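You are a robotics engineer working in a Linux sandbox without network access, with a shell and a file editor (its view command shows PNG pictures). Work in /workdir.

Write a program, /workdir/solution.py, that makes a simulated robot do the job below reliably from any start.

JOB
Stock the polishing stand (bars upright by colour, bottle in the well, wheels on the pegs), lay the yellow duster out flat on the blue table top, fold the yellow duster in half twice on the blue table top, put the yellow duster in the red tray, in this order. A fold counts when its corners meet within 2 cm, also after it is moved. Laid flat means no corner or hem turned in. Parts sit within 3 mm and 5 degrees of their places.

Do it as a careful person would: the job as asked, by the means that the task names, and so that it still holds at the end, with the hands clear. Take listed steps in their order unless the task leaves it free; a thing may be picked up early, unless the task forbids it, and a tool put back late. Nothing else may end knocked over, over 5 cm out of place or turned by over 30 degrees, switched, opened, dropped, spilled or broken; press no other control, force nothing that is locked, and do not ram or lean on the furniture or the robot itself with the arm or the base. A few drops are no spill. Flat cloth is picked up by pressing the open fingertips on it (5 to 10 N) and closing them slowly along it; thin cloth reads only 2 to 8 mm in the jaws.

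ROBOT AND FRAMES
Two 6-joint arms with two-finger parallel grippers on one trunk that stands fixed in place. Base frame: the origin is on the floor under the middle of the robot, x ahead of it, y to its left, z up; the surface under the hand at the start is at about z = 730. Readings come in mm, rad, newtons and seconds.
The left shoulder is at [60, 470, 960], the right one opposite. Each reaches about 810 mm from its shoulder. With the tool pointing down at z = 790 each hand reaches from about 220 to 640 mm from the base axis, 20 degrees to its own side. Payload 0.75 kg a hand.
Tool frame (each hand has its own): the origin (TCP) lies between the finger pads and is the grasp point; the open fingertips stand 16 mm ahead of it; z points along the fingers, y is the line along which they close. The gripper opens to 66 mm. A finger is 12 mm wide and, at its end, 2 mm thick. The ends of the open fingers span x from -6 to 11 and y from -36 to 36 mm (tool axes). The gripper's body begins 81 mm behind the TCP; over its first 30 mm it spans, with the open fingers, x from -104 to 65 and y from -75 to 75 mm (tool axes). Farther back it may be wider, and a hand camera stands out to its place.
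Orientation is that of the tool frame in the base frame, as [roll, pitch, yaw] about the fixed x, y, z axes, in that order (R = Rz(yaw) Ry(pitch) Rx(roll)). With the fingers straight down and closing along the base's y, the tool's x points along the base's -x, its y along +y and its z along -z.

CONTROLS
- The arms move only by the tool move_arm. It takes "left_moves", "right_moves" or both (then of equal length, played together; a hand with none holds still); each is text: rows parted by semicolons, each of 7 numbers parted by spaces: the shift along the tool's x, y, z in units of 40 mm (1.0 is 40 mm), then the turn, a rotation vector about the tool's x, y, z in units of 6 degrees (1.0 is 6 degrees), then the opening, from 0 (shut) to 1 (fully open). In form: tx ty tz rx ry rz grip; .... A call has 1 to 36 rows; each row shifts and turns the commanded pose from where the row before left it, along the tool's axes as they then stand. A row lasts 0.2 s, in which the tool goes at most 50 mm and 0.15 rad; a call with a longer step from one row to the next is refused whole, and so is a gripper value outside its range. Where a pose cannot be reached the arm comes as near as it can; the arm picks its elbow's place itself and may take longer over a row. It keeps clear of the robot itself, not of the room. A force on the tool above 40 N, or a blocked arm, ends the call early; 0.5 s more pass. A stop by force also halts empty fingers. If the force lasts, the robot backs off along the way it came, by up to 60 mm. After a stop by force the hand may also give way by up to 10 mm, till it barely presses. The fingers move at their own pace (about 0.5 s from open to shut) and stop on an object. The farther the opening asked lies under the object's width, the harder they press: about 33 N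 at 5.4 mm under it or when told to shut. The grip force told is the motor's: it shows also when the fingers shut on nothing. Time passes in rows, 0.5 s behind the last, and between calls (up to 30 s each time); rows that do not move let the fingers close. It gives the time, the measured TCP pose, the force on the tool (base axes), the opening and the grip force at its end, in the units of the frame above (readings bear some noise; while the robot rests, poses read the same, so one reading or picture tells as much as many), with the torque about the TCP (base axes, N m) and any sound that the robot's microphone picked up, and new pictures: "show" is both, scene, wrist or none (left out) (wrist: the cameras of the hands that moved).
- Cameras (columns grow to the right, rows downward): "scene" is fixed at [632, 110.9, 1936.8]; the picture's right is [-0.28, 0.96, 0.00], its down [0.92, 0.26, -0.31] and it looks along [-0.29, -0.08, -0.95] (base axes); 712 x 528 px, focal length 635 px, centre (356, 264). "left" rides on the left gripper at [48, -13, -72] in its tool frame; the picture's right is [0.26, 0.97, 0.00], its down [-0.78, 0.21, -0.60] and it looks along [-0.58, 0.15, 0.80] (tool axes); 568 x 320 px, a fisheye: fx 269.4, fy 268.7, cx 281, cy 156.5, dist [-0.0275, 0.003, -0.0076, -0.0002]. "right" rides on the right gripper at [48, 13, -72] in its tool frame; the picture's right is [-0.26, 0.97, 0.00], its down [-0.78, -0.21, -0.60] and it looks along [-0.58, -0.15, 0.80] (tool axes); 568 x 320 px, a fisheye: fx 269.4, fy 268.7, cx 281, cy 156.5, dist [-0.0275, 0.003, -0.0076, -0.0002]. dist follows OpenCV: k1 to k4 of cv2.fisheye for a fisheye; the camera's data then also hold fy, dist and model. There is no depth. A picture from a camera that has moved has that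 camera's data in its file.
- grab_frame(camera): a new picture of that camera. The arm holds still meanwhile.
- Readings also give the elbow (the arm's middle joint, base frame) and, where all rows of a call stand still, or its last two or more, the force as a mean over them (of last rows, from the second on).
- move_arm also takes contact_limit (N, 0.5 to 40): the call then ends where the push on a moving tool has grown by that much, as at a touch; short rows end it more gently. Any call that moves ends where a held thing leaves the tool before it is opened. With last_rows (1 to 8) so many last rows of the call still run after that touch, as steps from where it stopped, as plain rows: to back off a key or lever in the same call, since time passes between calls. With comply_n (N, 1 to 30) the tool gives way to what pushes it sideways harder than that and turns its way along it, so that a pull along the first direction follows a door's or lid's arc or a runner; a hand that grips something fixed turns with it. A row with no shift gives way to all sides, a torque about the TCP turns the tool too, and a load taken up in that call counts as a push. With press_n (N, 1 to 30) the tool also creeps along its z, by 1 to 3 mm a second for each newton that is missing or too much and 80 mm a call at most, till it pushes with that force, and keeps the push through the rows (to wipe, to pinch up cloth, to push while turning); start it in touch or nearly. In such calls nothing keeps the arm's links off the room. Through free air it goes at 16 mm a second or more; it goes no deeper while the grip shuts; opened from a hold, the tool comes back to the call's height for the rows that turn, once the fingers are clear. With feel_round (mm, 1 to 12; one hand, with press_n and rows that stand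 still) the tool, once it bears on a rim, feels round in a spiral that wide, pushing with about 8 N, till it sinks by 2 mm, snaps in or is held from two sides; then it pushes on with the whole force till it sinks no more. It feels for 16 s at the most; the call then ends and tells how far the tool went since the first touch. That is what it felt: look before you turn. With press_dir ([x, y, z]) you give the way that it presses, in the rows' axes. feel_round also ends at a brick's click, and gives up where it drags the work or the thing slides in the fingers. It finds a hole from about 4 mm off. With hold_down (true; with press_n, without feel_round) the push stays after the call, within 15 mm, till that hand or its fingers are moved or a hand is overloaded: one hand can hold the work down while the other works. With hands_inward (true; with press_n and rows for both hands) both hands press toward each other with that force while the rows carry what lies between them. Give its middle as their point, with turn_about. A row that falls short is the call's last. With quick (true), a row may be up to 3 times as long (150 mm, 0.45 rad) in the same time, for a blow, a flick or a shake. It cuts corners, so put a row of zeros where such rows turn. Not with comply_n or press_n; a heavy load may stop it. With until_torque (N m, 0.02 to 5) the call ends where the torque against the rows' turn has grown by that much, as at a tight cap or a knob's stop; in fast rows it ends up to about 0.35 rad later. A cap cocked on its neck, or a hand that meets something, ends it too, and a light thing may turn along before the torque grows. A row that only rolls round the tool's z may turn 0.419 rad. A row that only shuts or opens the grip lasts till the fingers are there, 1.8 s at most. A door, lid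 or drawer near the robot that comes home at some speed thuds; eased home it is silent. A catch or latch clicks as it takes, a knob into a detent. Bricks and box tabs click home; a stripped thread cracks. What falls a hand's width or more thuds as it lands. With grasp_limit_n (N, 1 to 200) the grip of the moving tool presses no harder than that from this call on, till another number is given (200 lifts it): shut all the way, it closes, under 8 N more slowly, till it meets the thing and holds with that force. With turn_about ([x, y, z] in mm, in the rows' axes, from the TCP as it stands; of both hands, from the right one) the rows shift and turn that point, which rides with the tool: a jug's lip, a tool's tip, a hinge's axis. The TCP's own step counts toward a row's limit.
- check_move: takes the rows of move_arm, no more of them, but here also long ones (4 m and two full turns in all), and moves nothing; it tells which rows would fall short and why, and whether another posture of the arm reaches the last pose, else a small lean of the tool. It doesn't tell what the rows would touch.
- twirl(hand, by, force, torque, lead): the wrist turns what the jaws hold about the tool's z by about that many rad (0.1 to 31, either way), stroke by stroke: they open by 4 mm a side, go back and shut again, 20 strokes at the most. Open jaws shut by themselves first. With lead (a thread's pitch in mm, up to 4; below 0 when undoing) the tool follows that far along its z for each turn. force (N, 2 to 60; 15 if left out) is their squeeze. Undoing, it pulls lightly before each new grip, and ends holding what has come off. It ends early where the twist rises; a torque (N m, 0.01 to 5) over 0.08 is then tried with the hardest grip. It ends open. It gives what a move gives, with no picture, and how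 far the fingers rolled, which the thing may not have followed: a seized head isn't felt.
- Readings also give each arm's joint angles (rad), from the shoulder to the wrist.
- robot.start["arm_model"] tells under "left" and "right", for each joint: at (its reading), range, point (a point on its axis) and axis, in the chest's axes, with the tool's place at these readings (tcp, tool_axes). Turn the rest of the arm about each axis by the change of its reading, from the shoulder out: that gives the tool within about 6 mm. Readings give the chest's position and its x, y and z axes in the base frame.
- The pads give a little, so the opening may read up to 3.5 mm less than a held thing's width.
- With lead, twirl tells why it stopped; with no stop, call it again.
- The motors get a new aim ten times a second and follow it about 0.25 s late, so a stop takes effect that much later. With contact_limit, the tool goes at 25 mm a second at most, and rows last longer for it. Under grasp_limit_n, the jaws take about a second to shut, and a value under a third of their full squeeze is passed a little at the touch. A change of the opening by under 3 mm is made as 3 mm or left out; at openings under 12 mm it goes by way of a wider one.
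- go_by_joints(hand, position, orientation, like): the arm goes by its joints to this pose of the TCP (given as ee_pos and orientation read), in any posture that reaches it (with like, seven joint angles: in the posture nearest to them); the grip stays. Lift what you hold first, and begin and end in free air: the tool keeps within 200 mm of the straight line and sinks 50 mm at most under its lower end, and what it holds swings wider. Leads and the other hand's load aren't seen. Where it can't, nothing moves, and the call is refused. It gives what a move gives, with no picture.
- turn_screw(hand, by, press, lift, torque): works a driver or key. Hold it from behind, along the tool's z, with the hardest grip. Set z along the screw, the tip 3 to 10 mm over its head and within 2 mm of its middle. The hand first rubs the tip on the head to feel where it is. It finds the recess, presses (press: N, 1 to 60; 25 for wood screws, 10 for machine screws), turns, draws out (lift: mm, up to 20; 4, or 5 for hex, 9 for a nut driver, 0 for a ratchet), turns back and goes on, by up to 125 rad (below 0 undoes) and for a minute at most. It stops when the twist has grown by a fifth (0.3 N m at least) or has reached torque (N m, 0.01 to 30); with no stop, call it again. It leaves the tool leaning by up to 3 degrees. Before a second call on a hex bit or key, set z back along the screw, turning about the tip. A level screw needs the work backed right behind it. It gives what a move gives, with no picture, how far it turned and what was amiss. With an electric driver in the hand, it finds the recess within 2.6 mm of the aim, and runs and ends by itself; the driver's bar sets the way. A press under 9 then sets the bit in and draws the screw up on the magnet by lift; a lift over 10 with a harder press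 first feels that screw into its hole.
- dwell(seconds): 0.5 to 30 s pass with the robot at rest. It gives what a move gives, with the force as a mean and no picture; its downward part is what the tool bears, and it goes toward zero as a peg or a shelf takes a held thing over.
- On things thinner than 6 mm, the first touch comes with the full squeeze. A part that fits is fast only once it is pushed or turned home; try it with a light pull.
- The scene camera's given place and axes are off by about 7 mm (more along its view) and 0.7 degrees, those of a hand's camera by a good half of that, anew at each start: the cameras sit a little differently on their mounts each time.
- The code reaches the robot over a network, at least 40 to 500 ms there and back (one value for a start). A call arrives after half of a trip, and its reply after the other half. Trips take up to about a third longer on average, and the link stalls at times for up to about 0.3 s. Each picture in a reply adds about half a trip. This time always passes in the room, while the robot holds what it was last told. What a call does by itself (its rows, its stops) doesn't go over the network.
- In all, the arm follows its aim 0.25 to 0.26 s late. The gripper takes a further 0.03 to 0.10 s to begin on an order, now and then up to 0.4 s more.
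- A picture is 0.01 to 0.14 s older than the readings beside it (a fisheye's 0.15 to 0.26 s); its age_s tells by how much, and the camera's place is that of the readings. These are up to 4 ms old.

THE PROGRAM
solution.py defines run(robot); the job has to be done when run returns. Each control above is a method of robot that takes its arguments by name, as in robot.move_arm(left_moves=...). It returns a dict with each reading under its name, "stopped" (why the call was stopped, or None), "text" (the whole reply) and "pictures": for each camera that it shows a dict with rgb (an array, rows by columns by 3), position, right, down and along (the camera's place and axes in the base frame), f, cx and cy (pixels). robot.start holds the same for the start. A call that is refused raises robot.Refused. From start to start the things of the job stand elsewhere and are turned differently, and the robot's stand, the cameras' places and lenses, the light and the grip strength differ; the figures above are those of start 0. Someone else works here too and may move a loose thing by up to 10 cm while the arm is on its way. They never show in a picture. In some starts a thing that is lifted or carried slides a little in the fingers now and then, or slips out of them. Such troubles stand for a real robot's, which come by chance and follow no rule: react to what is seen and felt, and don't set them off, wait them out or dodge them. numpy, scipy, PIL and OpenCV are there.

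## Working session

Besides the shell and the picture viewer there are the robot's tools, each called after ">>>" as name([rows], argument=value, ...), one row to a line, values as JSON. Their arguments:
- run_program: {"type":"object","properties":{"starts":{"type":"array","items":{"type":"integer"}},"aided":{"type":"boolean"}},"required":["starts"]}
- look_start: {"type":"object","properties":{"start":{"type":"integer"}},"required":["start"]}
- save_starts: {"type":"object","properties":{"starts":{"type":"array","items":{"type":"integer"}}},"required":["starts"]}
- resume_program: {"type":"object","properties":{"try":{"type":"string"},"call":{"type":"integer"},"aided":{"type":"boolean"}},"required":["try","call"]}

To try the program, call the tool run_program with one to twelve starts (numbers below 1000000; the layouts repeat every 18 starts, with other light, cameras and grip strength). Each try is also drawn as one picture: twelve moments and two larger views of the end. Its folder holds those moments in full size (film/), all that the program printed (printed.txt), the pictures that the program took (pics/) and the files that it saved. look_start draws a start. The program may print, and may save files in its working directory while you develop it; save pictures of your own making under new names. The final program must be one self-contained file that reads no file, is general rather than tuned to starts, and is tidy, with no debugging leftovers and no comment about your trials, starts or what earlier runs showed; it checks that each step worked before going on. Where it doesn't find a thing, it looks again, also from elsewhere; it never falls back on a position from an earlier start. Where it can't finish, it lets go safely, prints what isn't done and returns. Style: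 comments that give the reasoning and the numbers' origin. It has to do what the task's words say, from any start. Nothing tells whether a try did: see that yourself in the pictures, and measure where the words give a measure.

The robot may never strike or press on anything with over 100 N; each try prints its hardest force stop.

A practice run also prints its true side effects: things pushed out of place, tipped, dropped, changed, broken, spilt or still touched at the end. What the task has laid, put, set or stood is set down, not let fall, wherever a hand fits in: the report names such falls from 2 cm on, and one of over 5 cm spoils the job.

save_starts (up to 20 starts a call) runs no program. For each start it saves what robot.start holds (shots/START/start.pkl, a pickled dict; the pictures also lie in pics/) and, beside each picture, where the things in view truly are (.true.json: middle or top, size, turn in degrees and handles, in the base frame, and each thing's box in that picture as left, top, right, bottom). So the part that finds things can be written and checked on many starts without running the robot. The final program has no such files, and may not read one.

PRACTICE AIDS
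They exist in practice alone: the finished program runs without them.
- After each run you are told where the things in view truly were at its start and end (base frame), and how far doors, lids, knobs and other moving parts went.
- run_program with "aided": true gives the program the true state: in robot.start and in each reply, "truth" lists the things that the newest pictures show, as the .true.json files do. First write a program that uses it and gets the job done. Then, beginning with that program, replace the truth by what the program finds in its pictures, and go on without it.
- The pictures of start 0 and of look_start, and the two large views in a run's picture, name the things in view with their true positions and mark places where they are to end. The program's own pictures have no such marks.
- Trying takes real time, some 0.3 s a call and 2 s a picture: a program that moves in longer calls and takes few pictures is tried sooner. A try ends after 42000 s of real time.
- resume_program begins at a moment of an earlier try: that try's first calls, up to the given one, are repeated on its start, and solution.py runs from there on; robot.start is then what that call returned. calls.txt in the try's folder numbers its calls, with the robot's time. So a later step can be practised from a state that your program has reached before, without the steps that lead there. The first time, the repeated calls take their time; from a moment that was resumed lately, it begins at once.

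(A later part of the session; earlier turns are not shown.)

```bash
cd /workdir && cat src/80_fold.py src/90_job.py
```

```text
# ---------------------------------------------------------------- folding, and the tray
#
# A pinch on the table gets only the top layer. So the doubled duster is laid with its left end on the tray's rim,
# where a finger can get under it, and the second fold leaves a bulge that serves the same purpose.

HALF = SIDE / 2
SPINE_SPAN = 46.0                       # a pinch this wide bends the duster sharply where the first fold is to be
STRIP_HALF = HALF / 2 - 4               # from the doubled duster's open edge to its middle line; the fold's bend takes the rest
OVERHANG = 26.5                         # under 20 the finger misses the end, and from 33 on it sags into the tray
RAMP_LOSS = 2.0                         # what the ramp up to the rim takes of the length, less the hems' roundness
CREST = 28.0                            # the second fold's bulge is highest so far inside its outline
# Height and slant in degrees of the finger that is to get under that bulge: just clear of the table, then scraping on it.
SCOOPS = [(3.0, 42), (1.0, 42), (-1.0, 32)]
GAPE = 40.0


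def double_lay(run):
    """How far before their end, and how high, the fingertips go as they lay the doubled duster. The hems touch down
    on a shallow ramp, so that the table sweeps curled corners open; the longer the `run`, the surer."""
    return [(run, HALF + 14), (run, HALF - 7), (0.45 * run, 90), (28, 45), (3, 23), (0, 20)]


def gliding(arm, stations, speed):
    """A path from where a hand stands through stations. Each has a point for the fingertips and, in degrees,
    the heading, the lean, and how far the fingers trail behind as the hand goes to its left."""
    heading, pitch, back = Rotation.from_matrix(arm.pose.R @ DOWN).as_euler("ZXY", degrees=True)
    rows = paced([(*tips(arm), heading, -back, -pitch), *((*point, *angles) for point, *angles in stations)], speed)
    return [tips_at(row[:3], *row[3:] * (DEG, DEG, -DEG)) for row in rows[1:]]


def levelled(pose, point):
    """A hand that leans as at this pose, but with its jaws level and its fingertips at a point."""
    heading, _, back = Rotation.from_matrix(pose.R @ DOWN).as_euler("ZXY")
    return tips_at(point, heading, -back)


def gaping(shut, width, way=UP):
    """The pose at which only the finger on the side `way` has moved to open the jaws to a width."""
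    return shut.moved(width / 2 * shut.R[:, 1] * np.sign(shut.R[:, 1] @ way))


def top_hem(cloth, out, trim, whole):
    """The hem of a folded duster's top layer on the side `out`. It may end `trim` short of the outline's corners."""
    right, left = (max(cloth.rectangle(), key=lambda corner: corner @ (out + way * left_of(out))) for way in (1, -1))
    return Hem(right + trim * unit(left - right), left - trim * unit(left - right), -1, whole)


class Folder(Spreader):
    open_edge = X                       # the side on which the hems of the first fold lie

    def rim_before(self, point):
        """The nearest point of the outer edge of the tray's rim along the lane."""
        return self.tray((self.tray.inv()(at(point, 0))[0], -TRAY_HALF, 0))[:2]

    def spine_place(self):
        """Where the first fold has to lie, with the hems beyond it."""
        x = max(PLATFORM_X + 140, self.tray.p[0] - TRAY_HALF + 5)
        return np.array([x, self.rim_before((x + 60, 0))[1] + OVERHANG + RAMP_LOSS - HALF])

    def fold_first(self, cloth):
        """Lift the duster by its middle line, so that the halves hang down evenly and no corner is bent in the jaws.
        Then draw it onto the table with the hems trailing."""
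        ahead, corners = cloth.frame()[1], cloth.quad()
        right, left = (corners[np.argsort(way * corners @ left_of(ahead))[:2]].mean(0) for way in (1, -1))
        # The bends of both folds take more of the half that comes to lie underneath, and the right hand falls a little short.
        right, left = right + 4.5 * ahead, left + 3 * ahead
        across = unit(left - right)
        centre, width = cloth.chord((left + right) / 2, across, 24)
        pair = self.best_pair(*(self.pinch_options(arm, centre + (way * (width / 2 - 13) + 2) * across, across, (0,), SPINE_SPAN)
                                for arm, way in zip(self.arms, (1, -1))))
        if not pair:
            self.slide(cloth, -angle_of(ahead), self.bed - (24, 10))       # into the right arm's reach
            raise Lost
        # The slack that the duster lay with is drawn out, so that the fold runs straight between the hands.
        apart = self.pinch_both(*pair[1:], SPINE_SPAN, together=True) + np.clip(0.7 * (SIDE - width), 0, 6)
        goals = {arm: arm.pose.raised(TABLE_Z + 32 - tips(arm)[2]) for arm in self.arms}
        for _ in range(2):              # the aims have crept under the table top, so the first call falls short
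            self.bear({arm: line(arm.pose, goal, 10) for arm, goal in goals.items()})
        end, here = self.spine_place(), (tips(self.left) + tips(self.right)) / 2
        run = min(230.0, self.farthest - 70 - end[0])
        while run > 155 and self.right_reach(end + (run, -apart / 2)) > 740:       # farther out the hand has to lean too much
            run -= 5
        note("run", run)
        points = [at(here, 70), at(here, HALF + 26), *(at(end + step * X, height + TRAY_RIM / 2) for step, height in double_lay(run))]
        self.carry_both(points[:4], apart, 15, slope=TRAY_RIM / apart)
        self.carry_both(points[4:], apart, 22, slope=TRAY_RIM / apart)
        # The rear fingers stay while the jaws open, and then stroke down what stood in them.
        widths = (13.0, 32.0, 50.0)
        self.play({arm: [arm.pose.moved((-width / 2, 0, 0)) for width in widths] for arm in self.arms}, dict.fromkeys(self.arms, widths))
        self.play({arm: through([arm.pose, *(levelled(arm.pose, at(tips(arm)[:2] - 28 * X, floor + height)) for height in (12, 70))], 10)
                   for arm, floor in zip(self.arms, (TRAY_RIM, 0))})

    def strip_ends(self, cloth):
        """The point at which the strip's middle line crosses the rim, and its right end. Both are taken from the
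        open edge, on which the corners lie."""
        middle, ahead, _ = cloth.frame()
        left = left_of(ahead)
        on_rim = middle + (self.rim_before(middle) - middle) @ left * left
        crossing = cloth_in(cloth.view, TRAY_RIM + 2).edge(on_rim - 14 * left, ahead, 8) + 14 * left - STRIP_HALF * ahead
        return crossing, cloth.edge(cloth.edge(middle - (HALF - 26) * left, ahead, 15) - STRIP_HALF * ahead, -left, 40)

    def overhang(self, cloth):
        return SIDE - RAMP_LOSS - norm(np.subtract(*self.strip_ends(cloth)))

    def drift(self, end, way):
        """How far the strip's end, last seen at `end`, has since been drawn along `way`; nil if a hand hides it."""
        cloth = cloth_in(self.look(), 2 * LAYER)
        offsets = cloth.outline[cloth.free] - end if cloth else np.zeros((0, 2))
        shifts = offsets[(np.abs(cross(offsets, way)) < 40) & (np.abs(offsets @ way) < 20)] @ way
        note("drift", len(shifts), float(np.median(shifts)) if len(shifts) else 0, np.round(np.array(true(self, "yellow duster")[0]["own_corners"])[self.order] - (0, 0, 730)).astype(int).tolist() if true(self, "yellow duster") else "")
        return (np.median(shifts) if len(shifts) > 25 else 0.0) * way

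    def fold_second(self, cloth):
        """Take both layers flat between the fingers where they overhang the rim, and lay that end on the other."""
        arm, (crossing, right) = self.left, self.strip_ends(cloth)
        ahead = cloth.frame()[1]
        left, heading, low = left_of(ahead), angle_of(ahead), TRAY_FLOOR + 5.5

        def hand(inside, height, width):
            return gaping(tips_at(at(crossing + inside * left, height), heading, 0, -45 * DEG), max(width, 6))

        note("overhang", self.overhang(cloth), "skew", (crossing - right) @ ahead)
        self.fly(arm, hand(45, 80, GAPE), opening=GAPE)
        self.go(arm, hand(45, 9, GAPE), hand(34, low, GAPE), hand(15, low, GAPE), speed=12)
        # The lower finger is over the rim before the jaws are shut.
        widths = np.r_[GAPE, GAPE - 4, closing(GAPE, 7)]
        self.play({arm: [hand(11, TRAY_RIM + min(5, 9 * k - 9), width) for k, width in enumerate(widths)]}, {arm: widths})
        self.check_hold(arm)
        if arm.width < 1.95:            # two layers read more
            note("ONE LAYER", arm.width)
            raise Lost
        # The end may sag, so the length of the duster tells better than the picture how deep the grip is.
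        held, right = tips(arm)[:2], right + self.drift(right, left)
        depth = SIDE - RAMP_LOSS - (held - right) @ left
        hinge = held - (HALF - RAMP_LOSS - depth) * left + 2 * ahead        # drooping, the corners land 2 mm short
        # The arc is 2 mm slack, lest it drag the lower half. It ends 5 mm far: on the way to the tray the top layer slips back by 10.
        radius, goal = HALF - depth - 2, at(hinge - (HALF - depth + 5) * left, 20)
        # The fingers turn with the end as far as the arm's reach allows, lest they crease it.
        last = max(pitch for pitch in range(-30, 41, 2) if pitch == -30 or arm.room(tips_at(goal - (0, 25, 0), heading, 0, pitch * DEG)) > 0.02)
        note("grip", arm.width, "depth", depth, "last", last)
        # It comes down aslant from their side, so that they are swept outward and don't turn under.
        stations = [(at(hinge + radius * np.cos(angle * DEG) * left + np.interp(angle, (25, 140, 180), (-2, 8, 0)) * ahead,
                        radius * np.sin(angle * DEG) + LAYER * (1 + angle / 90)), heading / DEG, 0, np.interp(angle, (40, 90, 130), (45, 0, -last)))
                    for angle in (25, 45, 70, 90, 115, 140, 160)]
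        stations.append((goal, heading / DEG, 0, -last))
        self.bear({arm: gliding(arm, stations[:4], 14)})
        drift = np.r_[self.drift(right, left), 0]
        self.bear({arm: gliding(arm, [(point + drift, *angles) for point, *angles in stations[4:]], 14)})
        note("laid", arm.width, tips(arm) - goal)
        # The finger under the end is drawn out, and the other one strokes the end down.
        out, height = np.r_[-left, 0], tips(arm)[2]
        opened = [gaping(arm.pose, width, -out) for width in (13, 20)]
        self.play({arm: opened}, {arm: (13, 20)})
        self.go(arm, opened[-1].moved(24 * out + (TABLE_Z + 15 - height) * UP), opened[-1].moved(28 * out + 50 * UP), speed=10)

    def scoop(self, fold, ahead, height, pitch):
        """Shut the slanting jaws on a fold. The lower fingertip slides in under it at this height, and the upper one
        comes straight down on its crest; any other way it would pull the top layer along."""
        arm, out, widths = self.left, np.r_[left_of(ahead), 0], np.r_[GAPE + 4, closing(GAPE + 4, 4)]
        path = [gaping(tips_at(at(fold, height) + (gap * np.cos(pitch) - CREST) * out, angle_of(ahead), -8 * DEG, -pitch), gap)
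                for gap in widths.clip(13)]
        note("scoop", height, min(map(arm.room, path)), self.obstacles().clearance(path[0](hand_points(44))), self.obstacles().clearance(path[-1](hand_points(6))))
        self.fly(arm, path[0].raised(60), opening=widths[0])
        self.go(arm, path[0].raised(4), speed=15)
        self.settle({arm: path[0]})
        self.play({arm: path[1:]}, {arm: widths[1:]})

    def into_tray(self, cloth):
        """Take the packet by its second fold, which bulges so that a slanting finger slides under it, and draw it
        over the rim into the tray. Hung up, its layers would shift on each other."""
        arm = self.left
        for height, pitch in SCOOPS:
            middle, ahead, _ = cloth.frame()
            self.scoop(cloth.edge(middle, left_of(ahead), 15), ahead, height, pitch * DEG)
            if holding(arm):
                break
            self.release()
            cloth = self.duster(cloth.height)       # a finger that doesn't get under it pushes it along
        self.check_hold(arm)
        way, heading = self.tray.R[:2, 1], self.tray.yaw / DEG
        end = self.tray.p[:2] + (HALF / 2 - 8) * way
        stations = [(at(tips(arm)[:2] + 12 * way, 40), angle_of(ahead) / DEG, -8, pitch)]
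        stations += [(at(end - step * way, height), heading, -8, trail)
                     for step, height, trail in ((170, 70, 30), (70, 70, 28), (15, 36, 28), (0, 15, 25))]
        self.bear({arm: gliding(arm, stations, 14)})
        self.let_go(arm)

    def unfold(self):
        """Undo the folds in turn, each by the top layer's hem. Returns the letter of the last move, if any.

        Hung from any other place, a duster that has been folded falls into the same folds again.
        """
        done, self.open_edge = "", X
        while len(done) < 8 and not done.endswith(("L", "F", "T")):
            cloth = self.duster()
            size = cloth.frame()[2]
            if size.min() > HALF + 45 or cloth.area < 0.75 * size.prod() or "W" in done and size.max() < SIDE - 45:
                break
            try:
                done += (self.open_packet if size.max() < HALF + 70 else self.open_strip)(cloth, done)
            except Failed:
                done += "!"
            note("UNFOLDING", done)
            self.release()
        return done[-1:]

    def open_packet(self, cloth, done):
        """Make the next move to undo the second fold, and return its letter."""
        if cloth.middle[1] > self.lane[1]:      # in the tray there is no room to turn it
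            self.trail(cloth, sorted(cloth.corners(), key=lambda corner: corner.point @ (-1, 1)), 12)
            return "T"
        if not done:
            goal = np.array([self.bed[0] - HALF / 2 + 45, max(self.lane[0] + 25 + HALF / 2, 0)])
            self.slide(cloth, -np.pi / 2 - angle_of(cloth.frame()[1]), goal)
            self.open_edge = -Y
            return "R"
        hem = top_hem(cloth, -X, 12, False)
        grip = self.hem_grip(cloth, hem, True, 12 + 6 * done.count("!"))
        if not grip:
            raise Lost
        self.lay_back(hem, grip)
        return "W"

    def open_strip(self, cloth, done):
        """The same for the first fold. Turned round for it, the duster is next folded with its corners in other places."""
        _, ahead, size = cloth.frame()
        across = ahead if size[0] < size[1] else left_of(ahead)
        out = across * np.sign(across @ self.open_edge)
        hem = top_hem(cloth, out, 22, True)
        turn = self.facing(cloth, hem) if done else (20 * DEG, np.array([self.bed[0], np.mean(self.lane)]))     # off the rim first
        for away in (False, True) if "W" in done or not turn else (False,):
            grip = self.hem_grip(cloth, hem, True, 14 + 6 * done.count("!"), away)
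            if grip and away:
                self.lay_forward(hem, grip, True)
                return "F"
            if grip:
                self.lay_back(hem, grip)
                return "L"
        if not turn:
            raise Lost
        self.open_edge = rot_z(0.65 * turn[0])[:2, :2] @ out        # its ends lag behind
        self.slide(cloth, *turn)
        return "R"

    def is_flat(self, cloth):
        return cloth.flat(BLUNT + 4)

    def is_strip(self, cloth):
        return cloth.folded(SIDE) and abs(self.overhang(cloth) - OVERHANG) < 21

    def is_packet(self, cloth):
        return cloth.folded(HALF) and cloth.frame()[2][1] < HALF + 6      # else the upper half hides by how much it overshoots

    def is_stowed(self, cloth):
        return cloth.folded(HALF) and np.abs((cloth.outline - self.tray.p[:2]) @ self.tray.R[:2, :2]).max() < TRAY_HALF

    def close_gap(self, cloth, end, height):
        """How far apart the layers' corners lie at the open edge's right (`end` -1) or left (1) end, by a close look."""
        ahead = cloth.frame()[1]
        out = unit(ahead + end * left_of(ahead))
        corner = max(cloth.rectangle(), key=lambda corner: corner @ out)
        gap = self.close_look(corner, out, height, (20, 10, 0)).corner_gap(corner, out)
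        note("GAP SEEN", gap)
        return gap

    def corners_meet(self, cloth, most):
        """Whether they do within so many mm. That is judged less strictly as the moves for another try run out."""
        ends = [(1, TRAY_RIM + 2)] * int(cloth.folded(SIDE)) + [(-1, cloth.height - LAYER)]
        try:
            return all(self.close_gap(cloth, *end) < most + 10 * (1 - self.moves_left / MOVES) ** 2 for end in ends)
        except Failed:                  # then the neat outline has to do
            return True
        finally:
            self.release()

    def fold_and_stow(self, cloth):
        """Take the flat duster through both folds and into the tray. False if it has to be spread anew."""
        # Each step, the height at which the outline then lies, the tests for the states before and after it, and
        # the gap that may then show between corners. Their heights differ too, which takes the rest of the 2 cm.
        for step, height, unchanged, worked, gap in ((self.fold_first, 2 * LAYER, self.is_flat, self.is_strip, 21),
                                                     (self.fold_second, 3 * LAYER, self.is_strip, self.is_packet, 15.5),
                                                     (self.into_tray, 3 * LAYER + TRAY_FLOOR, self.is_packet, self.is_stowed, 18)):
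            for _ in range(4):
                with suppress(Failed):  # the picture tells what has come of it
                    step(cloth)
                self.release()
                cloth = self.duster(height)
                report(self, step.__name__, cloth, worked(cloth))  # dbg
                if worked(cloth) or not unchanged(cloth):
                    break
            if not (worked(cloth) and self.corners_meet(cloth, gap)):
                self.moves_left -= 5
                return False
        return True
# ---------------------------------------------------------------- the job

class Worker(Folder):

    def survey(self):
        self.calibrate()
        if not any(self.find_tray(self.look()) for _ in range(3)):
            raise Failed("the tray was not found")

    def see_to_duster(self):
        """Spread, fold and stow the duster, anew if a fold comes out untidy."""
        begun = ""
        while not self.fold_and_stow(self.spread(begun)):
            print("The duster came out untidy, and is spread anew.")
            begun = self.unfold()
            note("UNFOLDED", begun)

    def give_up(self):
        """Set down whatever the hands hold, and take them out of the way."""
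        for arm in self.arms:
            if arm.opening == 0 and arm.width >= 16:        # a part; it ends 60 mm at most under the fingertips
                self.go(arm, arm.pose.raised(min(0.0, TABLE_Z + FLIGHT - tips(arm)[2])), speed=10)
                for _ in range(2):
                    self.press(arm, 4, FLIGHT / 2)
                self.hold_still({arm: FULL_OPEN}, 3)
                self.go(arm, hovering(arm.pose, FLIGHT), speed=10)
        self.release()

    def attempt(self, work, words):
        """Do a part of the job. If that fails, let go and say so."""
        try:
            work()
        except Failed as reason:
            print("Not done: %s (%s)." % (words, reason))
            with suppress(Failed):
                self.give_up()
            return False
        return True


def run(robot):
    worker = Worker(robot)
    if worker.attempt(worker.survey, "the whole job"):
        stocked = worker.attempt(worker.stock, "stocking the stand")
        worker.attempt(worker.see_to_duster, "folding the duster and putting it in the tray")
        if stocked:                     # the duster has been swung about beside the stand, so that is checked once more
            worker.attempt(worker.stock, "stocking the stand")
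```

```bash
cd /workdir && diff /tmp/src_173/70_duster.py src/70_duster.py; diff /tmp/src_173/80_fold.py src/80_fold.py
```

```text
15a16,31
> FLAP = 18.0                             # from a corner's point to the crease that is left when it has been turned in
> STANDING = 8.0                          # a corner whose point stands higher turns in again as the duster is laid or folded
> 
> 
> def bending_back(pose, out, pitch):
>     """The path on which a hand takes a corner's flap, held upright at a pose, in over the duster, pitching the fingers
>     inward. The trailing duster then bends the crease the other way; on a lower arc it would get a new one."""
>     stations = [(0, 6, 0), (6, 25, 0), (35, 50, 0.3 * pitch), (70, 58, 0.7 * pitch), (105, 44 + 12 * pitch, pitch)]
>     turned = [(at(pose(PINCH)[:2] - step * out, height), rot(angle * np.r_[left_of(out), 0]) @ pose.R)
>               for step, height, angle in paced(stations, 14)]
>     return [Pose(point - R @ PINCH, R) for point, R in turned]
> 
> 
> def eyeing(pose, out):
>     """Two places over that pose from which the hand's camera sees the corner's point, the first from over the duster."""
>     return [hovering(pose, 75).moved(np.r_[-step * out, 0]) for step in (90, 0)]
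285a302
>             self.uncurl(corner, out)
287,289c304,364
<     def stretch(self, cloth):
<         """Draw out the ripples that would make a fold run askew: press near each slack corner and pull outward."""
<         for corner in cloth.slack_corners():
---
>     def flap_grip(self, corner, out):
>         """The best arm, its pose for jaws that close across a corner's crease, and by how much it can then pitch; or None."""
>         columns, body, options = self.obstacles(), hand_points(SPAN), []
> 
>         def free(arm, poses):
>             return all(arm.room(pose) > 0.03 for pose in poses) and all(columns.clearance(pose(body)) > 6 for pose in poses)
> 
>         for arm, flip, turn, lean, first in itertools.product(self.arms, (1, -1), range(-30, 31, 15), range(-36, 37, 9), (0, -10, -20, -30)):
>             heading = angle_of(flip * left_of(out)) + turn * DEG
>             pose = tips_at(at(corner - FLAP * out, 5.5 + abs(lean) / 15), heading, lean * DEG, flip * first * DEG)
>             off = abs(wrap(heading - bearing(arm, corner))) / DEG
>             if off < 150 and free(arm, [pose, *eyeing(pose, out)]):
>                 for last in (40, 27, 14, 0):
>                     if free(arm, bending_back(pose, out, (last - first) * DEG)[::-3]):
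>                         cost = abs(lean) + 2.5 * abs(turn) - 2 * first - last + off / 6 + 15 * (arm is self.right)
>                         options.append((cost, arm, pose, (last - first) * DEG))
>                         break
>         return min(options, key=lambda option: option[0])[1:] if options else None
> 
>     def corner_point(self, arm, pose, corner, out):
>         """Where a corner's point is in space, by the parallax between two of the hand's pictures; None if it is turned in."""
>         spots, slopes = [], []
>         for place in eyeing(pose, out):
>             self.fly(arm, place, opening=SPAN)
>             cloth = cloth_in(self.look(arm), 0.0)
>             if not cloth or not (spots or cloth.pointed(corner, out)):
>                 return None
>             spots.append(at(cloth.tip(corner, out), 0))
>             sight = cloth.view.pose.p - spots[-1]
>             slopes.append(sight / sight[2])
>             note("EYED", len(spots), arm.name, np.round(corner, 1).tolist(), np.round(out, 3).tolist())
>         return spots[0] + slopes[0] * ((spots[0] - spots[1])[:2] @ out) / ((slopes[1] - slopes[0])[:2] @ out)
> 
>     def uncurl(self, corner, out):
>         """If a corner stands up, take the crease out by bending it the other way. Pressing it flat does nothing."""
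>         arm, pose, pitch = self.flap_grip(corner, out) or (None,) * 3
>         for _ in range(2 if arm else 0):
>             self.park(self.other(arm))
>             point = self.corner_point(arm, pose, corner, out)
>             point = spy_point(self, arm, corner, out, point, pose, pitch)  # dbg
>             if point is None or point[2] < TABLE_Z + STANDING:
>                 return
>             crease = point[:2] - max(25.0, FLAP ** 2 - (point[2] - TABLE_Z - 1) ** 2) ** 0.5 * out
>             grip, widths = pose.moved(np.r_[crease - pose(PINCH)[:2], 0]), np.r_[32, closing(32, 5)]
>             # The inner finger moves least, lest it drag the duster, and the lower one keeps its height.
>             path = [grip.moved(width * np.r_[0.2 * out, abs(grip.R[2, 1]) / 2]) for width in widths]
>             self.go(arm, hovering(path[0], 30), path[0], speed=12, opening=widths[0])
>             self.settle({arm: path[0]})
>             self.play({arm: path[1:]}, {arm: widths[1:]}, grasp_limit_n=200)
>             note("flap", arm.width, tips(arm) - grip(PINCH), arm.force)
>             path = bending_back(grip, out, pitch)
>             self.play({arm: path + path[:0:-1] + [grip]})
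>             note("flap back", arm.width)
>             self.let_go(arm)
> 
>     def smooth(self, cloth):
>         """Uncurl the corners. Then draw out the ripples that would make a fold run askew: press near each slack corner and pull."""
>         for corner in sorted(cloth.quad(), key=lambda corner: corner[1]):
>             self.uncurl(corner, unit(corner - cloth.middle))
>         self.release()
>         for corner in self.duster().slack_corners():
343c418
<         Trail, Walk along a part of a hem, Lay by a whole hem, Forward, Over, Iron, Rotate, Stretch, and ! where one failed.
---
>         Trail, Walk along a part of a hem, Lay by a whole hem, Forward, Over, Iron, Rotate, Smooth, and ! where one failed.
398c473
<                 if flat and (done.endswith("S") or not len(cloth.slack_corners())):
---
>                 if flat and done.endswith("S"):
404c479
<                 letter, move = ("S", lambda: self.stretch(cloth)) if flat else self.next_move(cloth, done, (cloth.area - area) / SIDE ** 2)
---
>                 letter, move = ("S", lambda: self.smooth(cloth)) if flat else self.next_move(cloth, done, (cloth.area - area) / SIDE ** 2)
66c66
<         right, left = right + 6 * ahead, left + 3 * ahead
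---
>         right, left = right + 4.5 * ahead, left + 3 * ahead
129c129
<         if arm.width < 2.1:             # two layers read more
---
>         if arm.width < 1.95:            # two layers read more
136,137c136,137
<         # The arc is 2 mm slack, lest it drag the lower half, and ends 1 mm far, since the end creeps back as it is let go.
<         radius, goal = HALF - depth - 2, at(hinge - (HALF - depth + 1) * left, 20)
---
>         # The arc is 2 mm slack, lest it drag the lower half. It ends 5 mm far: on the way to the tray the top layer slips back by 10.
>         radius, goal = HALF - depth - 2, at(hinge - (HALF - depth + 5) * left, 20)
171c171
<         arm, (middle, ahead, _) = self.left, cloth.frame()
---
>         arm = self.left
172a173
>             middle, ahead, _ = cloth.frame()
176c177,178
<             self.let_go(arm)
---
>             self.release()
>             cloth = self.duster(cloth.height)       # a finger that doesn't get under it pushes it along
```

```bash
cd /workdir && cat src/70_duster.py
```

```text
# ---------------------------------------------------------------- spreading the duster
#
# The duster keeps a crease wherever it is bent back sharply. So a corner that may be turned in is never
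# pinched, and the piece in the jaws, which can't turn over, always goes in front when the duster is laid.

X, Y = np.eye(2)
# A hem is pinched with one finger on the bare table, so that no strip is left over that could turn under.
HEM_DEPTH, HEM_END = SPAN / 2 - 3.5, 15.0
HANG = SIDE - 14                        # of the duster below two such pinches
TRAIL = SIDE * 2 ** 0.5 - 28            # and below one such pinch
LAYER = 2.5                             # the duster's thickness
LONG_GRIP = 185.0                       # hands farther apart than this lean little, and hold most of a hem
OPEN_SHARE = 0.72                       # a duster that covers more of its area can't be lying double
MOVES = 180                             # it takes about ten to spread the duster once, but luck varies widely
TOE = 15 * DEG                          # bows the hanging duster so that its lower corners point away from the robot
FLAP = 18.0                             # from a corner's point to the crease that is left when it has been turned in
STANDING = 8.0                          # a corner whose point stands higher turns in again as the duster is laid or folded


def bending_back(pose, out, pitch):
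    """The path on which a hand takes a corner's flap, held upright at a pose, in over the duster, pitching the fingers
    inward. The trailing duster then bends the crease the other way; on a lower arc it would get a new one."""
    stations = [(0, 6, 0), (6, 25, 0), (35, 50, 0.3 * pitch), (70, 58, 0.7 * pitch), (105, 44 + 12 * pitch, pitch)]
    turned = [(at(pose(PINCH)[:2] - step * out, height), rot(angle * np.r_[left_of(out), 0]) @ pose.R)
              for step, height, angle in paced(stations, 14)]
    return [Pose(point - R @ PINCH, R) for point, R in turned]


def eyeing(pose, out):
    """Two places over that pose from which the hand's camera sees the corner's point, the first from over the duster."""
    return [hovering(pose, 75).moved(np.r_[-step * out, 0]) for step in (90, 0)]


class Spreader(Pincher):
    true_hem = X                        # the direction from the hem that the last lay left free, into the duster
    moves_left = MOVES

    @property
    def lane(self):
        """From where to where along y the table is free between stand and tray."""
        return self.stand(box_points(*STAND_BOX))[:, 1].max(), self.tray(TRAY)[:, 1].min()

    @property
    def bed(self):
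        """The middle of the duster's place: in that lane, as near as platform and table allow."""
        near = max(PLATFORM_X + 84, self.table.p[0] - TABLE_HALF[0] + 20)
        # The right arm runs out of reach when the table stands far to the left, so keep to the stand's side.
        return np.array([near + SIDE / 2, min(self.lane[0] + SIDE / 2 + 34, np.mean(self.lane))])

    @property
    def farthest(self):
        """How far ahead the fingertips may go, for the rails on the wall."""
        return self.table.p[0] + TABLE_HALF[0] - 46

    def duster(self, height=2.0):
        """The duster's outline in a new picture from above."""
        for _ in range(3):
            view = self.look()
            cloth = cloth_in(view, height)
            if cloth:
                self.find_tray(view)
                return cloth
        raise Lost

    def gazing(self, arm, eye, target, rightward):
        """The pose whose camera is at `eye`, has the picture's right toward `rightward`, and sees `target`
        half way between the fingertips and the picture's top."""
        sight = unit(target - eye)
        right = unit(rightward - rightward @ sight * sight)
        return Pose(eye, np.c_[right, np.cross(sight, right), sight] @ rot((-21 * DEG, 0, 0))) * self.mount(arm).inv()

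    def close_look(self, corner, out, height, slants):
        """The duster's outline in a hand's picture of a corner, seen from outside by the first of the `slants`,
        in degrees, that is in reach."""
        target, columns, options = at(corner - 15 * out, height), self.obstacles(), []
        for slant in np.multiply(slants, DEG):
            for arm, distance, roll in itertools.product(self.arms, (150, 190, 230), np.arange(0, 360, 15) * DEG):
                pose = self.gazing(arm, target + distance * np.r_[np.sin(slant) * out, np.cos(slant)], target, rot_z(roll)[:, 0])
                points = pose(hand_points(FULL_OPEN))
                if (arm.room(pose) > 0.05 and columns.clearance(points) > 15 and points[:, 2].min() > target[2] + 35
                        and abs(wrap(heading_of(pose) - bearing(arm, pose.p))) < 150 * DEG):
                    options.append((distance / 100 + np.arccos(-pose.R[2, 2]) + 0.3 * (arm is self.right), arm, pose))
            if options:
                break
        else:
            raise Lost
        _, arm, pose = min(options, key=lambda option: option[0])
        self.park(self.other(arm))
        self.fly(arm, pose, opening=FULL_OPEN)
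        cloth = cloth_in(self.look(arm), height)
        if not cloth:
            raise Lost
        note("PACKET" if slant >= 0 else "CORNER VIEW", [cloth.view.number], np.round(corner, 1).tolist(), np.round(out, 3).tolist(), [float(height)], [float(slant)])
        return cloth

    def corners_whole(self, cloth):
        """A corner that has been ironed open stands up a little, and from above looks as if it were turned in.
        Seen aslant from over the duster, it shows its point."""
        corners = cloth.quad()[cloth.shortfalls() >= BLUNT]
        whole = all(self.close_look(corner, out, LAYER, (-40, -30)).pointed(corner, out) for corner, out in zip(corners, unit(corners - cloth.middle)))
        self.release()
        return whole

    def right_reach(self, points):
        return norm(points - self.right.shoulder[:2])

    def within_reach(self, middle, apart, toe=0.0):
        """Whether both hands, side by side, can hold the duster so far apart about this point."""
        columns, body = self.obstacles(), hand_points(8)
        return all(any(arm.room(pose) > 0.08 and columns.clearance(pose(body)) > 10 and pose(HAND_BODY)[:, 2].min() > TABLE_Z + 15
                       for pose in reaching(arm, middle + side * apart / 2 * np.r_[Y, 0], -side * np.pi / 2,
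                                            least_lean(apart), self.rolls[arm.name] - side * toe))
                   for arm, side in zip(self.arms, (1, -1)))

    def hem_grip(self, cloth, hem, exact, deeper=0.0, away=False):
        """Both hands' poses as far apart on a hem as they can get, or None. With the hands side by side the
        hem faces the robot, or else `away` from it. An `exact` grip has both corners with the ridges along the hem."""
        stations = [HEM_END, hem.length - HEM_END]
        if not exact:
            stations += [station for trim in (20, 45, 70) for station in (HEM_END + trim, hem.length - HEM_END - trim)
                         if hem.length - trim > LONG_GRIP + 2 * HEM_END]
        options, grips = {}, []
        for arm, station in itertools.product(self.arms, stations):
            at_corner = station < 30 or hem.whole and station > hem.length - 30
            spot = cloth.nearest(hem.start + station * hem.way) + (HEM_DEPTH + deeper) * hem.inward
            turns = (-10, 0, 10) if exact else (-10, 0, 10, 80, 90, 100) if at_corner else (-20, -10, 0, 10, 20, 70, 90, 110)
            options[arm, station] = self.pinch_options(arm, spot, hem.way, turns, SPAN)
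        for left, right in itertools.permutations(stations, 2):
            if (abs(left - right) > min(LONG_GRIP, hem.length - 2 * HEM_END - 1)
                    and (cross(hem.inward, hem.way) * (left - right) < 0) == away):
                pair = self.best_pair(options[self.left, left], options[self.right, right])
                if pair:
                    grips.append((pair[0] - abs(left - right) / 20, *pair[1:]))
        return min(grips, key=lambda grip: grip[0])[1:] if grips else None

    def take_hem(self, hem, grip):
        """Pinch a hem. Returns how far apart to hold the hands, the y for their middle that keeps the duster
        in its lane, and how long it hangs."""
        note("HEM", hem.start, hem.end, hem.chance, hem.doubt)
        apart = self.pinch_both(*grip) - 5
        spare = max(0.0, SIDE - 2 * HEM_END - apart)        # of the held hem, beyond the second hand
        corner_right = norm(tips(self.right)[:2] - hem.start) < hem.length / 2
        self.true_hem = X if spare > 0.8 * SIDE or hem.whole else Y if corner_right else -Y
        return apart, self.bed[1] - spare * (0.45 if corner_right and not hem.whole else 0.0), np.hypot(HANG, 0.7 * spare)

    def fling(self, points, apart, toe=0.0):
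        """Lift what both hands hold to the first of the points, take it through the others and let go."""
        here, start = (tips(self.left) + tips(self.right))[:2] / 2, points[0]
        via = at((2 * here + start[:2]) / 3, 0.5 * (start[2] - TABLE_Z))
        self.carry_both([via, start - 45 * UP, start], apart, toe=toe, fling=points[1:])
        self.let_go(*self.arms)

    def lay_back(self, hem, grip):
        """Take the duster by a hem that faces the robot, and lay it on its place from the far edge to the near one."""
        apart, y, length = self.take_hem(hem, grip)
        end, toe = np.array([self.bed[0] - SIDE / 2 + 30, y]), TOE * (apart > LONG_GRIP)
        run = min(265.0, self.farthest - 70 - end[0])
        while run > 200 and not self.within_reach(at(end + run * X, length + 40), apart, toe):
            run -= 5
        note("run", run, apart)
        self.fling(flinging(end, X, run - 230, run, length), apart, toe)

    def lay_forward(self, hem, grip, away):
        """Take the duster by a hem and lay it so that the opposite hem lies before the robot.

        If the held hem faces the robot, this turns the duster over, and that hem is laid back on top of it.
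        """
        apart, y, length = self.take_hem(hem, grip)
        end = np.array([self.bed[0] + SIDE / 2, y])
        start = max(0.0, end[0] - self.farthest + 30)
        while start < 80 and not (self.within_reach(at(end - start * X, length + 40), apart)
                                  and self.right_reach(end - (start, apart / 2)) < 770):    # nearly straight, it can't fling
            start += 5
        points = flinging(end, -X, start, 205, length)
        limit = end[0] - (0 if away else 95)
        while len(points) > 5 and not (points[-1][0] <= limit and self.within_reach(points[-1], apart)
                                       and self.within_reach(at(points[-1], 14), apart) | (not away)):
            points.pop()
        x, height = points[-1][0], points[-1][2] - TABLE_Z
        rest = [(x, 14)] if away else [(x, 0.7 * height), (x - 20, 0.4 * height), (x - 55, 26), (x - 80, 13)]
        note("run", start, apart, x, height)
        if height > 14:
            points += list(paced([points[-1], *(at((x, y), height) for x, height in rest)], 24))[1:]
        if apart > LONG_GRIP:
            self.true_hem = X
        self.fling(points, apart)

    def facing(self, cloth, hem):
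        """The turn, and the place for the duster's middle, that bring a hem before both hands; or None.
        A turn by over 75 degrees crumples the duster, so a long hem is brought round in stages."""
        needed = -angle_of(hem.inward)
        stages = np.ceil(abs(needed) / (75 * DEG) + 1e-9)
        outline, ends = ((points - cloth.middle) @ rot_z(needed / stages)[:2, :2].T for points in (cloth.outline, np.array([hem.start, hem.end])))
        near = self.bed[0] - SIDE / 2 + 8 if hem.length > LONG_GRIP else PLATFORM_X + 135     # close hands lean apart
        goal = np.array([min(near - (ends if stages == 1 else outline)[:, 0].min(), self.farthest + 10 - outline[:, 0].max()),
                         self.lane[0] + 28 / stages - outline[:, 1].min()])
        helps = self.right_reach(goal + ends).min() < 665 if stages == 1 else hem.length > LONG_GRIP
        fits = goal[1] + outline[:, 1].max() < self.lane[1] + 10 * stages
        return (needed / stages, goal) if helps and fits and (abs(needed) > 10 * DEG or norm(goal - cloth.middle) > 12) else None

    def slide(self, cloth, angle, goal):
        """Press both open fingertips on the duster's middle, and turn and shift it on the table."""
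        arm, parts = self.left, eased(max(abs(angle) / 0.09, norm(goal - cloth.middle) / 8))
        heading = bearing(arm, (goal + cloth.middle) / 2) - angle / 2
        for lean in np.array([0, 9, -9, 18, -18, 27, 36]) * DEG:
            path = [tips_at(at(cloth.middle + part ** 2 * (goal - cloth.middle), 0), heading + part * angle, lean)
                    for part in [0, *parts]]
            if min(arm.room(pose) for pose in [hovering(path[0], 75), *path]) > 0.02:
                break
        note("SLIDE", angle / DEG, cloth.middle, goal, lean / DEG)
        self.touch(arm, path[0], FULL_OPEN, 4)
        self.stroke(arm, [pose.raised(arm.pose.p[2] - path[0].p[2]) for pose in path[1:]], FULL_OPEN, 4)
        self.go(arm, hovering(arm.pose, FLIGHT), speed=15)

    def bring_round(self, cloth, hem):
        angle, goal = self.facing(cloth, hem)
        self.slide(cloth, angle, goal)
        self.true_hem = rot_z(angle)[:2, :2] @ hem.inward

    def likely_tips(self, cloth, done):
        """The outline's corners that are worth hanging the duster from after the moves `done`, the most promising first."""
        repeats = done[len(done.rstrip("T!")):].count("T")

        def merit(corner):
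            # Only a diagonal is that long, and the duster would hang in the same pleats from either of its ends.
            return corner.chance - (repeats > 0 and norm(cloth.outline - corner.point).max() > 1.25 * SIDE)

        # Taken where it has just been let go, it would only come to lie as it does.
        corners = [corner for corner in cloth.corners() if not done.endswith(("T", "!")) or norm(corner.point - self.trail_end()) > 75]
        return sorted(corners, key=merit, reverse=True)[repeats % 4 // 2:]

    def trail(self, cloth, corners, deeper):
        """Hang the duster from the first of these corners that is in reach, which untangles it, and lay it out from there."""
        # It folds most easily along its threads, and those run with the hems.
        places = [(-corner.inward, [(corner.point + (HEM_END + deeper) * leg + (HEM_DEPTH + deeper) * unit(other - other @ leg * leg), leg)
                                    if corner.angle > 70 * DEG else (corner.inside(28 + deeper), leg)
                                    for leg, other in itertools.permutations(corner.legs)])
                  for corner in corners]
        for arm, (out, spots) in itertools.product(self.arms, places + [(X, [(cloth.middle, X), (cloth.middle, Y)])]):
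            options = [option for spot, way in spots for option in self.pinch_options(arm, spot, way, (-10, 0, 10), SPAN + deeper)]
< truncated lines 241-249 >
...        # only fetch it
            self.carry(arm, [tips(arm) + 380 * UP, at(self.bed - (60, 60), 380)])

    def trail_course(self):
        return max(42 * DEG, np.arccos(min(1.0, (self.farthest - 75 - PLATFORM_X - 130) / TRAIL)))

    def trail_end(self):
        return np.array([PLATFORM_X + 130, self.bed[1] - 145]) + TRAIL * rot_z(self.trail_course())[:2, 0]

    def lay_trail(self, heading):
        """Lay what the left hand holds from the near right to the far left. What hangs lowest is always one of
        the duster's own corners, and that comes to lie before both hands."""
        arm, way = self.left, rot_z(self.trail_course())[:2, 0]
        start, *points = flinging(self.trail_end(), -way, TRAIL - 240, TRAIL - 10, TRAIL + 15)
        self.carry(arm, [at(tips(arm), max(200, tips(arm)[2] - TABLE_Z)), start - 40 * UP, start], heading, fling=points)
        self.let_go(arm)
        self.true_hem = X

    def pinning(self, point, level, way, width, step):
        """The pose with one fingertip at a point and the other `width` away along `way`, lower by `step`.
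        Without that step the hand has the axes `level`."""
        R = rot(np.arctan(step / max(width, 25)) * np.cross(UP, np.r_[way, 0])) @ level
        return Pose(point - R @ PINCH + R[:, 1] * np.sign(R[:2, 1] @ way) * width / 2, R)

    def unroll(self, spot, way, lead, thickness, turns=(0, -15, 15)):
        """Set the shut jaws down `lead` mm before a spot and slide them there. Then one fingertip pins the duster,
        and the other, a layer higher, strokes on along `way`."""
        options = [(*option, arm) for arm in self.arms
                   for option in self.pinch_options(arm, spot + 33 * way, left_of(way), turns, FULL_OPEN)]
        for _, level, arm in sorted(options, key=lambda option: option[0]):
            along = unit(level.R[:2, 1]) * np.sign(level.R[:2, 1] @ way)
            pin = spot + 25 * (way - along)
            first, last = (self.pinning(at(point, thickness), level.R, along, 0, -LAYER) for point in (pin - lead * along, pin))
            if min(arm.room(first), arm.room(hovering(first, 75))) > 0.02:
                self.park(self.other(arm))
                self.fly(arm, hovering(first, 75), opening=0)
                self.go(arm, first.raised(4), last.raised(4), speed=10)
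                self.press(arm, 4, 4 + thickness)
                pin, widths = tips(arm), np.linspace(13, FULL_OPEN, 11)
                self.stroke(arm, [self.pinning(pin, level.R, along, width, -LAYER) for width in widths], widths, 4)
                note("unroll", arm.name, pin - (0, 0, 730), tips(arm) - pin)
                self.go(arm, hovering(arm.pose, FLIGHT), speed=15)
                return
        note("unroll out of reach")

    def iron(self, cloth, corners):
        """Open corners that are turned onto the duster."""
        middle = cloth.quad().mean(0)
        for corner in corners:
            out, short = unit(corner - middle), norm(cloth.nearest(corner) - corner)
            note("IRON", corner, short)
            # The corner's tip lies twice as far in as its fold.
            self.unroll(corner - (2 * short + 15) * out, out, 0, LAYER, range(-45, 46, 15))
            self.uncurl(corner, out)

    def flap_grip(self, corner, out):
        """The best arm, its pose for jaws that close across a corner's crease, and by how much it can then pitch; or None."""
        columns, body, options = self.obstacles(), hand_points(SPAN), []

        def free(arm, poses):
            return all(arm.room(pose) > 0.03 for pose in poses) and all(columns.clearance(pose(body)) > 6 for pose in poses)

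        for arm, flip, turn, lean, first in itertools.product(self.arms, (1, -1), range(-30, 31, 15), range(-36, 37, 9), (0, -10, -20, -30)):
            heading = angle_of(flip * left_of(out)) + turn * DEG
            pose = tips_at(at(corner - FLAP * out, 5.5 + abs(lean) / 15), heading, lean * DEG, flip * first * DEG)
            off = abs(wrap(heading - bearing(arm, corner))) / DEG
            if off < 150 and free(arm, [pose, *eyeing(pose, out)]):
                for last in (40, 27, 14, 0):
                    if free(arm, bending_back(pose, out, (last - first) * DEG)[::-3]):
                        cost = abs(lean) + 2.5 * abs(turn) - 2 * first - last + off / 6 + 15 * (arm is self.right)
                        options.append((cost, arm, pose, (last - first) * DEG))
                        break
        return min(options, key=lambda option: option[0])[1:] if options else None

    def corner_point(self, arm, pose, corner, out):
        """Where a corner's point is in space, by the parallax between two of the hand's pictures; None if it is turned in."""
        spots, slopes = [], []
        for place in eyeing(pose, out):
            self.fly(arm, place, opening=SPAN)
            cloth = cloth_in(self.look(arm), 0.0)
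            if not cloth or not (spots or cloth.pointed(corner, out)):
                return None
            spots.append(at(cloth.tip(corner, out), 0))
            sight = cloth.view.pose.p - spots[-1]
            slopes.append(sight / sight[2])
            note("EYED", len(spots), arm.name, np.round(corner, 1).tolist(), np.round(out, 3).tolist())
        return spots[0] + slopes[0] * ((spots[0] - spots[1])[:2] @ out) / ((slopes[1] - slopes[0])[:2] @ out)

    def uncurl(self, corner, out):
        """If a corner stands up, take the crease out by bending it the other way. Pressing it flat does nothing."""
        arm, pose, pitch = self.flap_grip(corner, out) or (None,) * 3
        for _ in range(2 if arm else 0):
            self.park(self.other(arm))
            point = self.corner_point(arm, pose, corner, out)
            point = spy_point(self, arm, corner, out, point, pose, pitch)  # dbg
            if point is None or point[2] < TABLE_Z + STANDING:
                return
            crease = point[:2] - max(25.0, FLAP ** 2 - (point[2] - TABLE_Z - 1) ** 2) ** 0.5 * out
            grip, widths = pose.moved(np.r_[crease - pose(PINCH)[:2], 0]), np.r_[32, closing(32, 5)]
            # The inner finger moves least, lest it drag the duster, and the lower one keeps its height.
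            path = [grip.moved(width * np.r_[0.2 * out, abs(grip.R[2, 1]) / 2]) for width in widths]
            self.go(arm, hovering(path[0], 30), path[0], speed=12, opening=widths[0])
            self.settle({arm: path[0]})
            self.play({arm: path[1:]}, {arm: widths[1:]}, grasp_limit_n=200)
            note("flap", arm.width, tips(arm) - grip(PINCH), arm.force)
            path = bending_back(grip, out, pitch)
            self.play({arm: path + path[:0:-1] + [grip]})
            note("flap back", arm.width)
            self.let_go(arm)

    def smooth(self, cloth):
        """Uncurl the corners. Then draw out the ripples that would make a fold run askew: press near each slack corner and pull."""
        for corner in sorted(cloth.quad(), key=lambda corner: corner[1]):
            self.uncurl(corner, unit(corner - cloth.middle))
        self.release()
        for corner in self.duster().slack_corners():
            out = unit(corner - cloth.middle)
            options = [(*option, arm) for arm in self.arms
                       for option in self.pinch_options(arm, corner - 24 * out, out, range(-90, 90, 30), 0)]
            if options:
                _, end, arm = min(options, key=lambda option: option[0])
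                self.park(self.other(arm))
                self.touch(arm, end.moved(np.r_[-18 * out, 0]), 0, 3)
                self.play({arm: [arm.pose.moved(arm.slack + np.r_[step * out, 0]) for step in (4, 9, 14, 18)]}, pressing=True)
                self.go(arm, arm.pose.raised(30), speed=6)      # slowly, since the soft arm springs back as it lifts
                self.let_go(arm)

    def put_down(self, arm):
        """Lay what one hand holds on the duster's place, clear of stand and tray, and let go."""
        end = self.bed - (SIDE / 2 - 30, 95)
        with suppress(Failed):
            if holding(arm) and tips(arm)[2] > TABLE_Z + 60:
                if arm is self.left:
                    return self.lay_trail(None)
                self.carry(arm, [at(end + step * X, height) for step, height in ((190, 300), (120, 220), (20, 60), (0, 12))],
                           heading_of(arm.pose))
        self.let_go(arm)

    def release(self):
        """Put down whatever the hands hold, and take them out of the picture. The left has more reach and goes last."""
        if holding(self.left) and self.right.width < 16:
            self.let_go(self.right)
            self.park(self.right)
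        for arm in sorted(self.arms, key=holding):
            if arm.width < 16 or tips(arm)[2] < TABLE_Z + 55:
                self.put_down(arm)
            self.park(arm)

    def likely_hems(self, cloth, last, sheet, trails):
        """The hems worth pinching after the lay `last`, or else after so many `trails` of late; the most promising first."""
        opened = cloth.area > OPEN_SHARE * SIDE ** 2
        # Where that lay should have left a true hem, it may look less like one.
        trust = {"O": (0.6, 0.6), "F": (0.6, 0.6), "W": (0.2, 0.5)}.get(last, (0.0, 0.0))     # for a part of it, and for all
        # If the duster has come out short, the hem that was held is the one that lies turned in.
        suspect = opened and last in ("W", "L") and not (sheet and cloth.frame()[2][0] > SIDE - 8)

        def merit(hem):
            place = -1 if suspect and hem.inward[0] > 0.7 else hem.inward @ (self.true_hem * (not suspect, 1))
            return 2 * place + 4 * hem.chance + 3 * hem.whole + min(hem.length, SIDE - 10) / 12 - max(hem.doubt, 2.5)

        # Creases make true hems look doubtful. When trails show no better ones, half of those with a chance of 0.3 are true.
        least = 0.58 if last else np.interp(trails, (1, 4), (0.58, 0.28))
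        # On an open duster any long hem is a better bet than to begin anew.
        hems = [hem for hem in (cloth.sides() if sheet else cloth.hems()) if opened and hem.length > LONG_GRIP
                or hem.chance + trust[int(hem.length > SIDE - 50)] * (hem.inward @ self.true_hem > 0.5) > least]
        return sorted(hems, key=merit, reverse=True)

    def next_move(self, cloth, done, gain):
        """A letter for the move that the duster needs next, and that move. `done` has the letters so far:
        Trail, Walk along a part of a hem, Lay by a whole hem, Forward, Over, Iron, Rotate, Smooth, and ! where one failed.
        `gain` is the share of the duster's area that the last one has brought out."""
        failures, share = done[-6:].count("!"), cloth.area / SIDE ** 2
        lays = "".join(letter for letter in done.split("T")[-1] if letter in "WLFO")
        opened, turned, deeper = share > OPEN_SHARE, lays.endswith(("O", "F")), 3.0 * (failures % 3)
        anew = "T", lambda: self.trail(cloth, self.likely_tips(cloth, done), 2 * deeper)
        # A duster that lies double passes for a smaller one, and a lay by its corners only clamps the layers.
        doubled = lays.endswith("LL") and not opened
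        if not (done or opened) or doubled or len(lays) + failures >= (14 if opened or turned else 7 if share > 0.6 else 4):
            return anew
        if turned and "R" not in done[-2:] and cloth.outline[:, 0].min() < self.table.p[0] - TABLE_HALF[0] + 4:
            return "R", lambda: self.slide(cloth, 0.0, cloth.middle + 55 * X)      # what looks like a hem is the table's edge
        sheet = share > 0.85 and cloth.square()
        if (sheet or turned) and not done.endswith(("I", "IS")):
            corners = [corner for corner, short in zip(cloth.quad(), cloth.shortfalls())
                       if BLUNT <= short < 45 and (sheet or corner[0] < cloth.middle[0])]
            if corners:
                return "I", lambda: self.iron(cloth, corners)
        # A corner that ironing hasn't opened is turned under. If a fling doesn't free it, it has to come on top.
        since = done.replace("O", "T").split("T")[-1]
        over = since.count("LI") + since.count("WI") > 1 if sheet else opened and done.endswith(("W", "L")) and abs(gain) < 0.03
        hems = self.likely_hems(cloth, lays[-1:], sheet, done[-7:].count("T"))
        for hem in hems:
            for exact, away in itertools.product((True, False) if hem.whole else (False,), (False, True)):
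                if away and not (hem.whole or opened and hem.length > LONG_GRIP + 2 * HEM_END):
                    continue
                grip = self.hem_grip(cloth, hem, exact, deeper, away)
                if grip and (away or over):
                    return "F" if away else "O", lambda: self.lay_forward(hem, grip, away)
                if grip:
                    return "L" if hem.whole else "W", lambda: self.lay_back(hem, grip)
                if hem.whole and not exact and hem.inward[0] > 0.8 and not done.endswith("R") and self.facing(cloth, hem):
                    return "R", lambda: self.bring_round(cloth, hem)
        for hem in hems:
            under_way = hem.inward @ self.true_hem > 0.9 > hem.inward[0] and "RRR" not in done[-4:]
            if (under_way or "R" not in done[-2:]) and self.facing(cloth, hem):
                return "R", lambda: self.bring_round(cloth, hem)
        return anew

    def spread(self, done=""):
        """Lay the duster out flat, going on from the moves `done`. Returns its outline.

        Trailed, it shows a corner with a stretch of its hems. Held there and at a point of one hem, it hangs
        with that corner's other hem free, and so that shows whole when it is laid. By that it is laid out.
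        """
        area = 0.0
        while self.moves_left > 0:
            self.moves_left -= 1
            try:
                cloth = self.duster()
                cloth_truth(self, "SPREAD?")
                note("RECT", cloth.frame()[2], cloth.shortfalls(), cloth.area ** .5, [(round(float(k.doubt), 1), round(float(k.chance), 1)) for k in cloth.corners() if k.doubt < 4.5], [(round(h.length), h.whole) for h in cloth.hems()])
                self.done = done  # dbg
                checkpoint(self)
                flat = cloth.flat(BLUNT + 4 * done.endswith(("I", "S")))
                if flat and done.endswith("S"):
                    note("FLAT")
                    flat = self.corners_whole(cloth)
                    if flat:
                        return cloth
                    note("NOT FLAT AFTER ALL")
                letter, move = ("S", lambda: self.smooth(cloth)) if flat else self.next_move(cloth, done, (cloth.area - area) / SIDE ** 2)
                done, area = done + letter, cloth.area
                note("DOING", done)
                move()
            except Failed:
                done += "!"
            self.release()
        raise Failed("it would not come to lie flat, or not fold neatly")
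```

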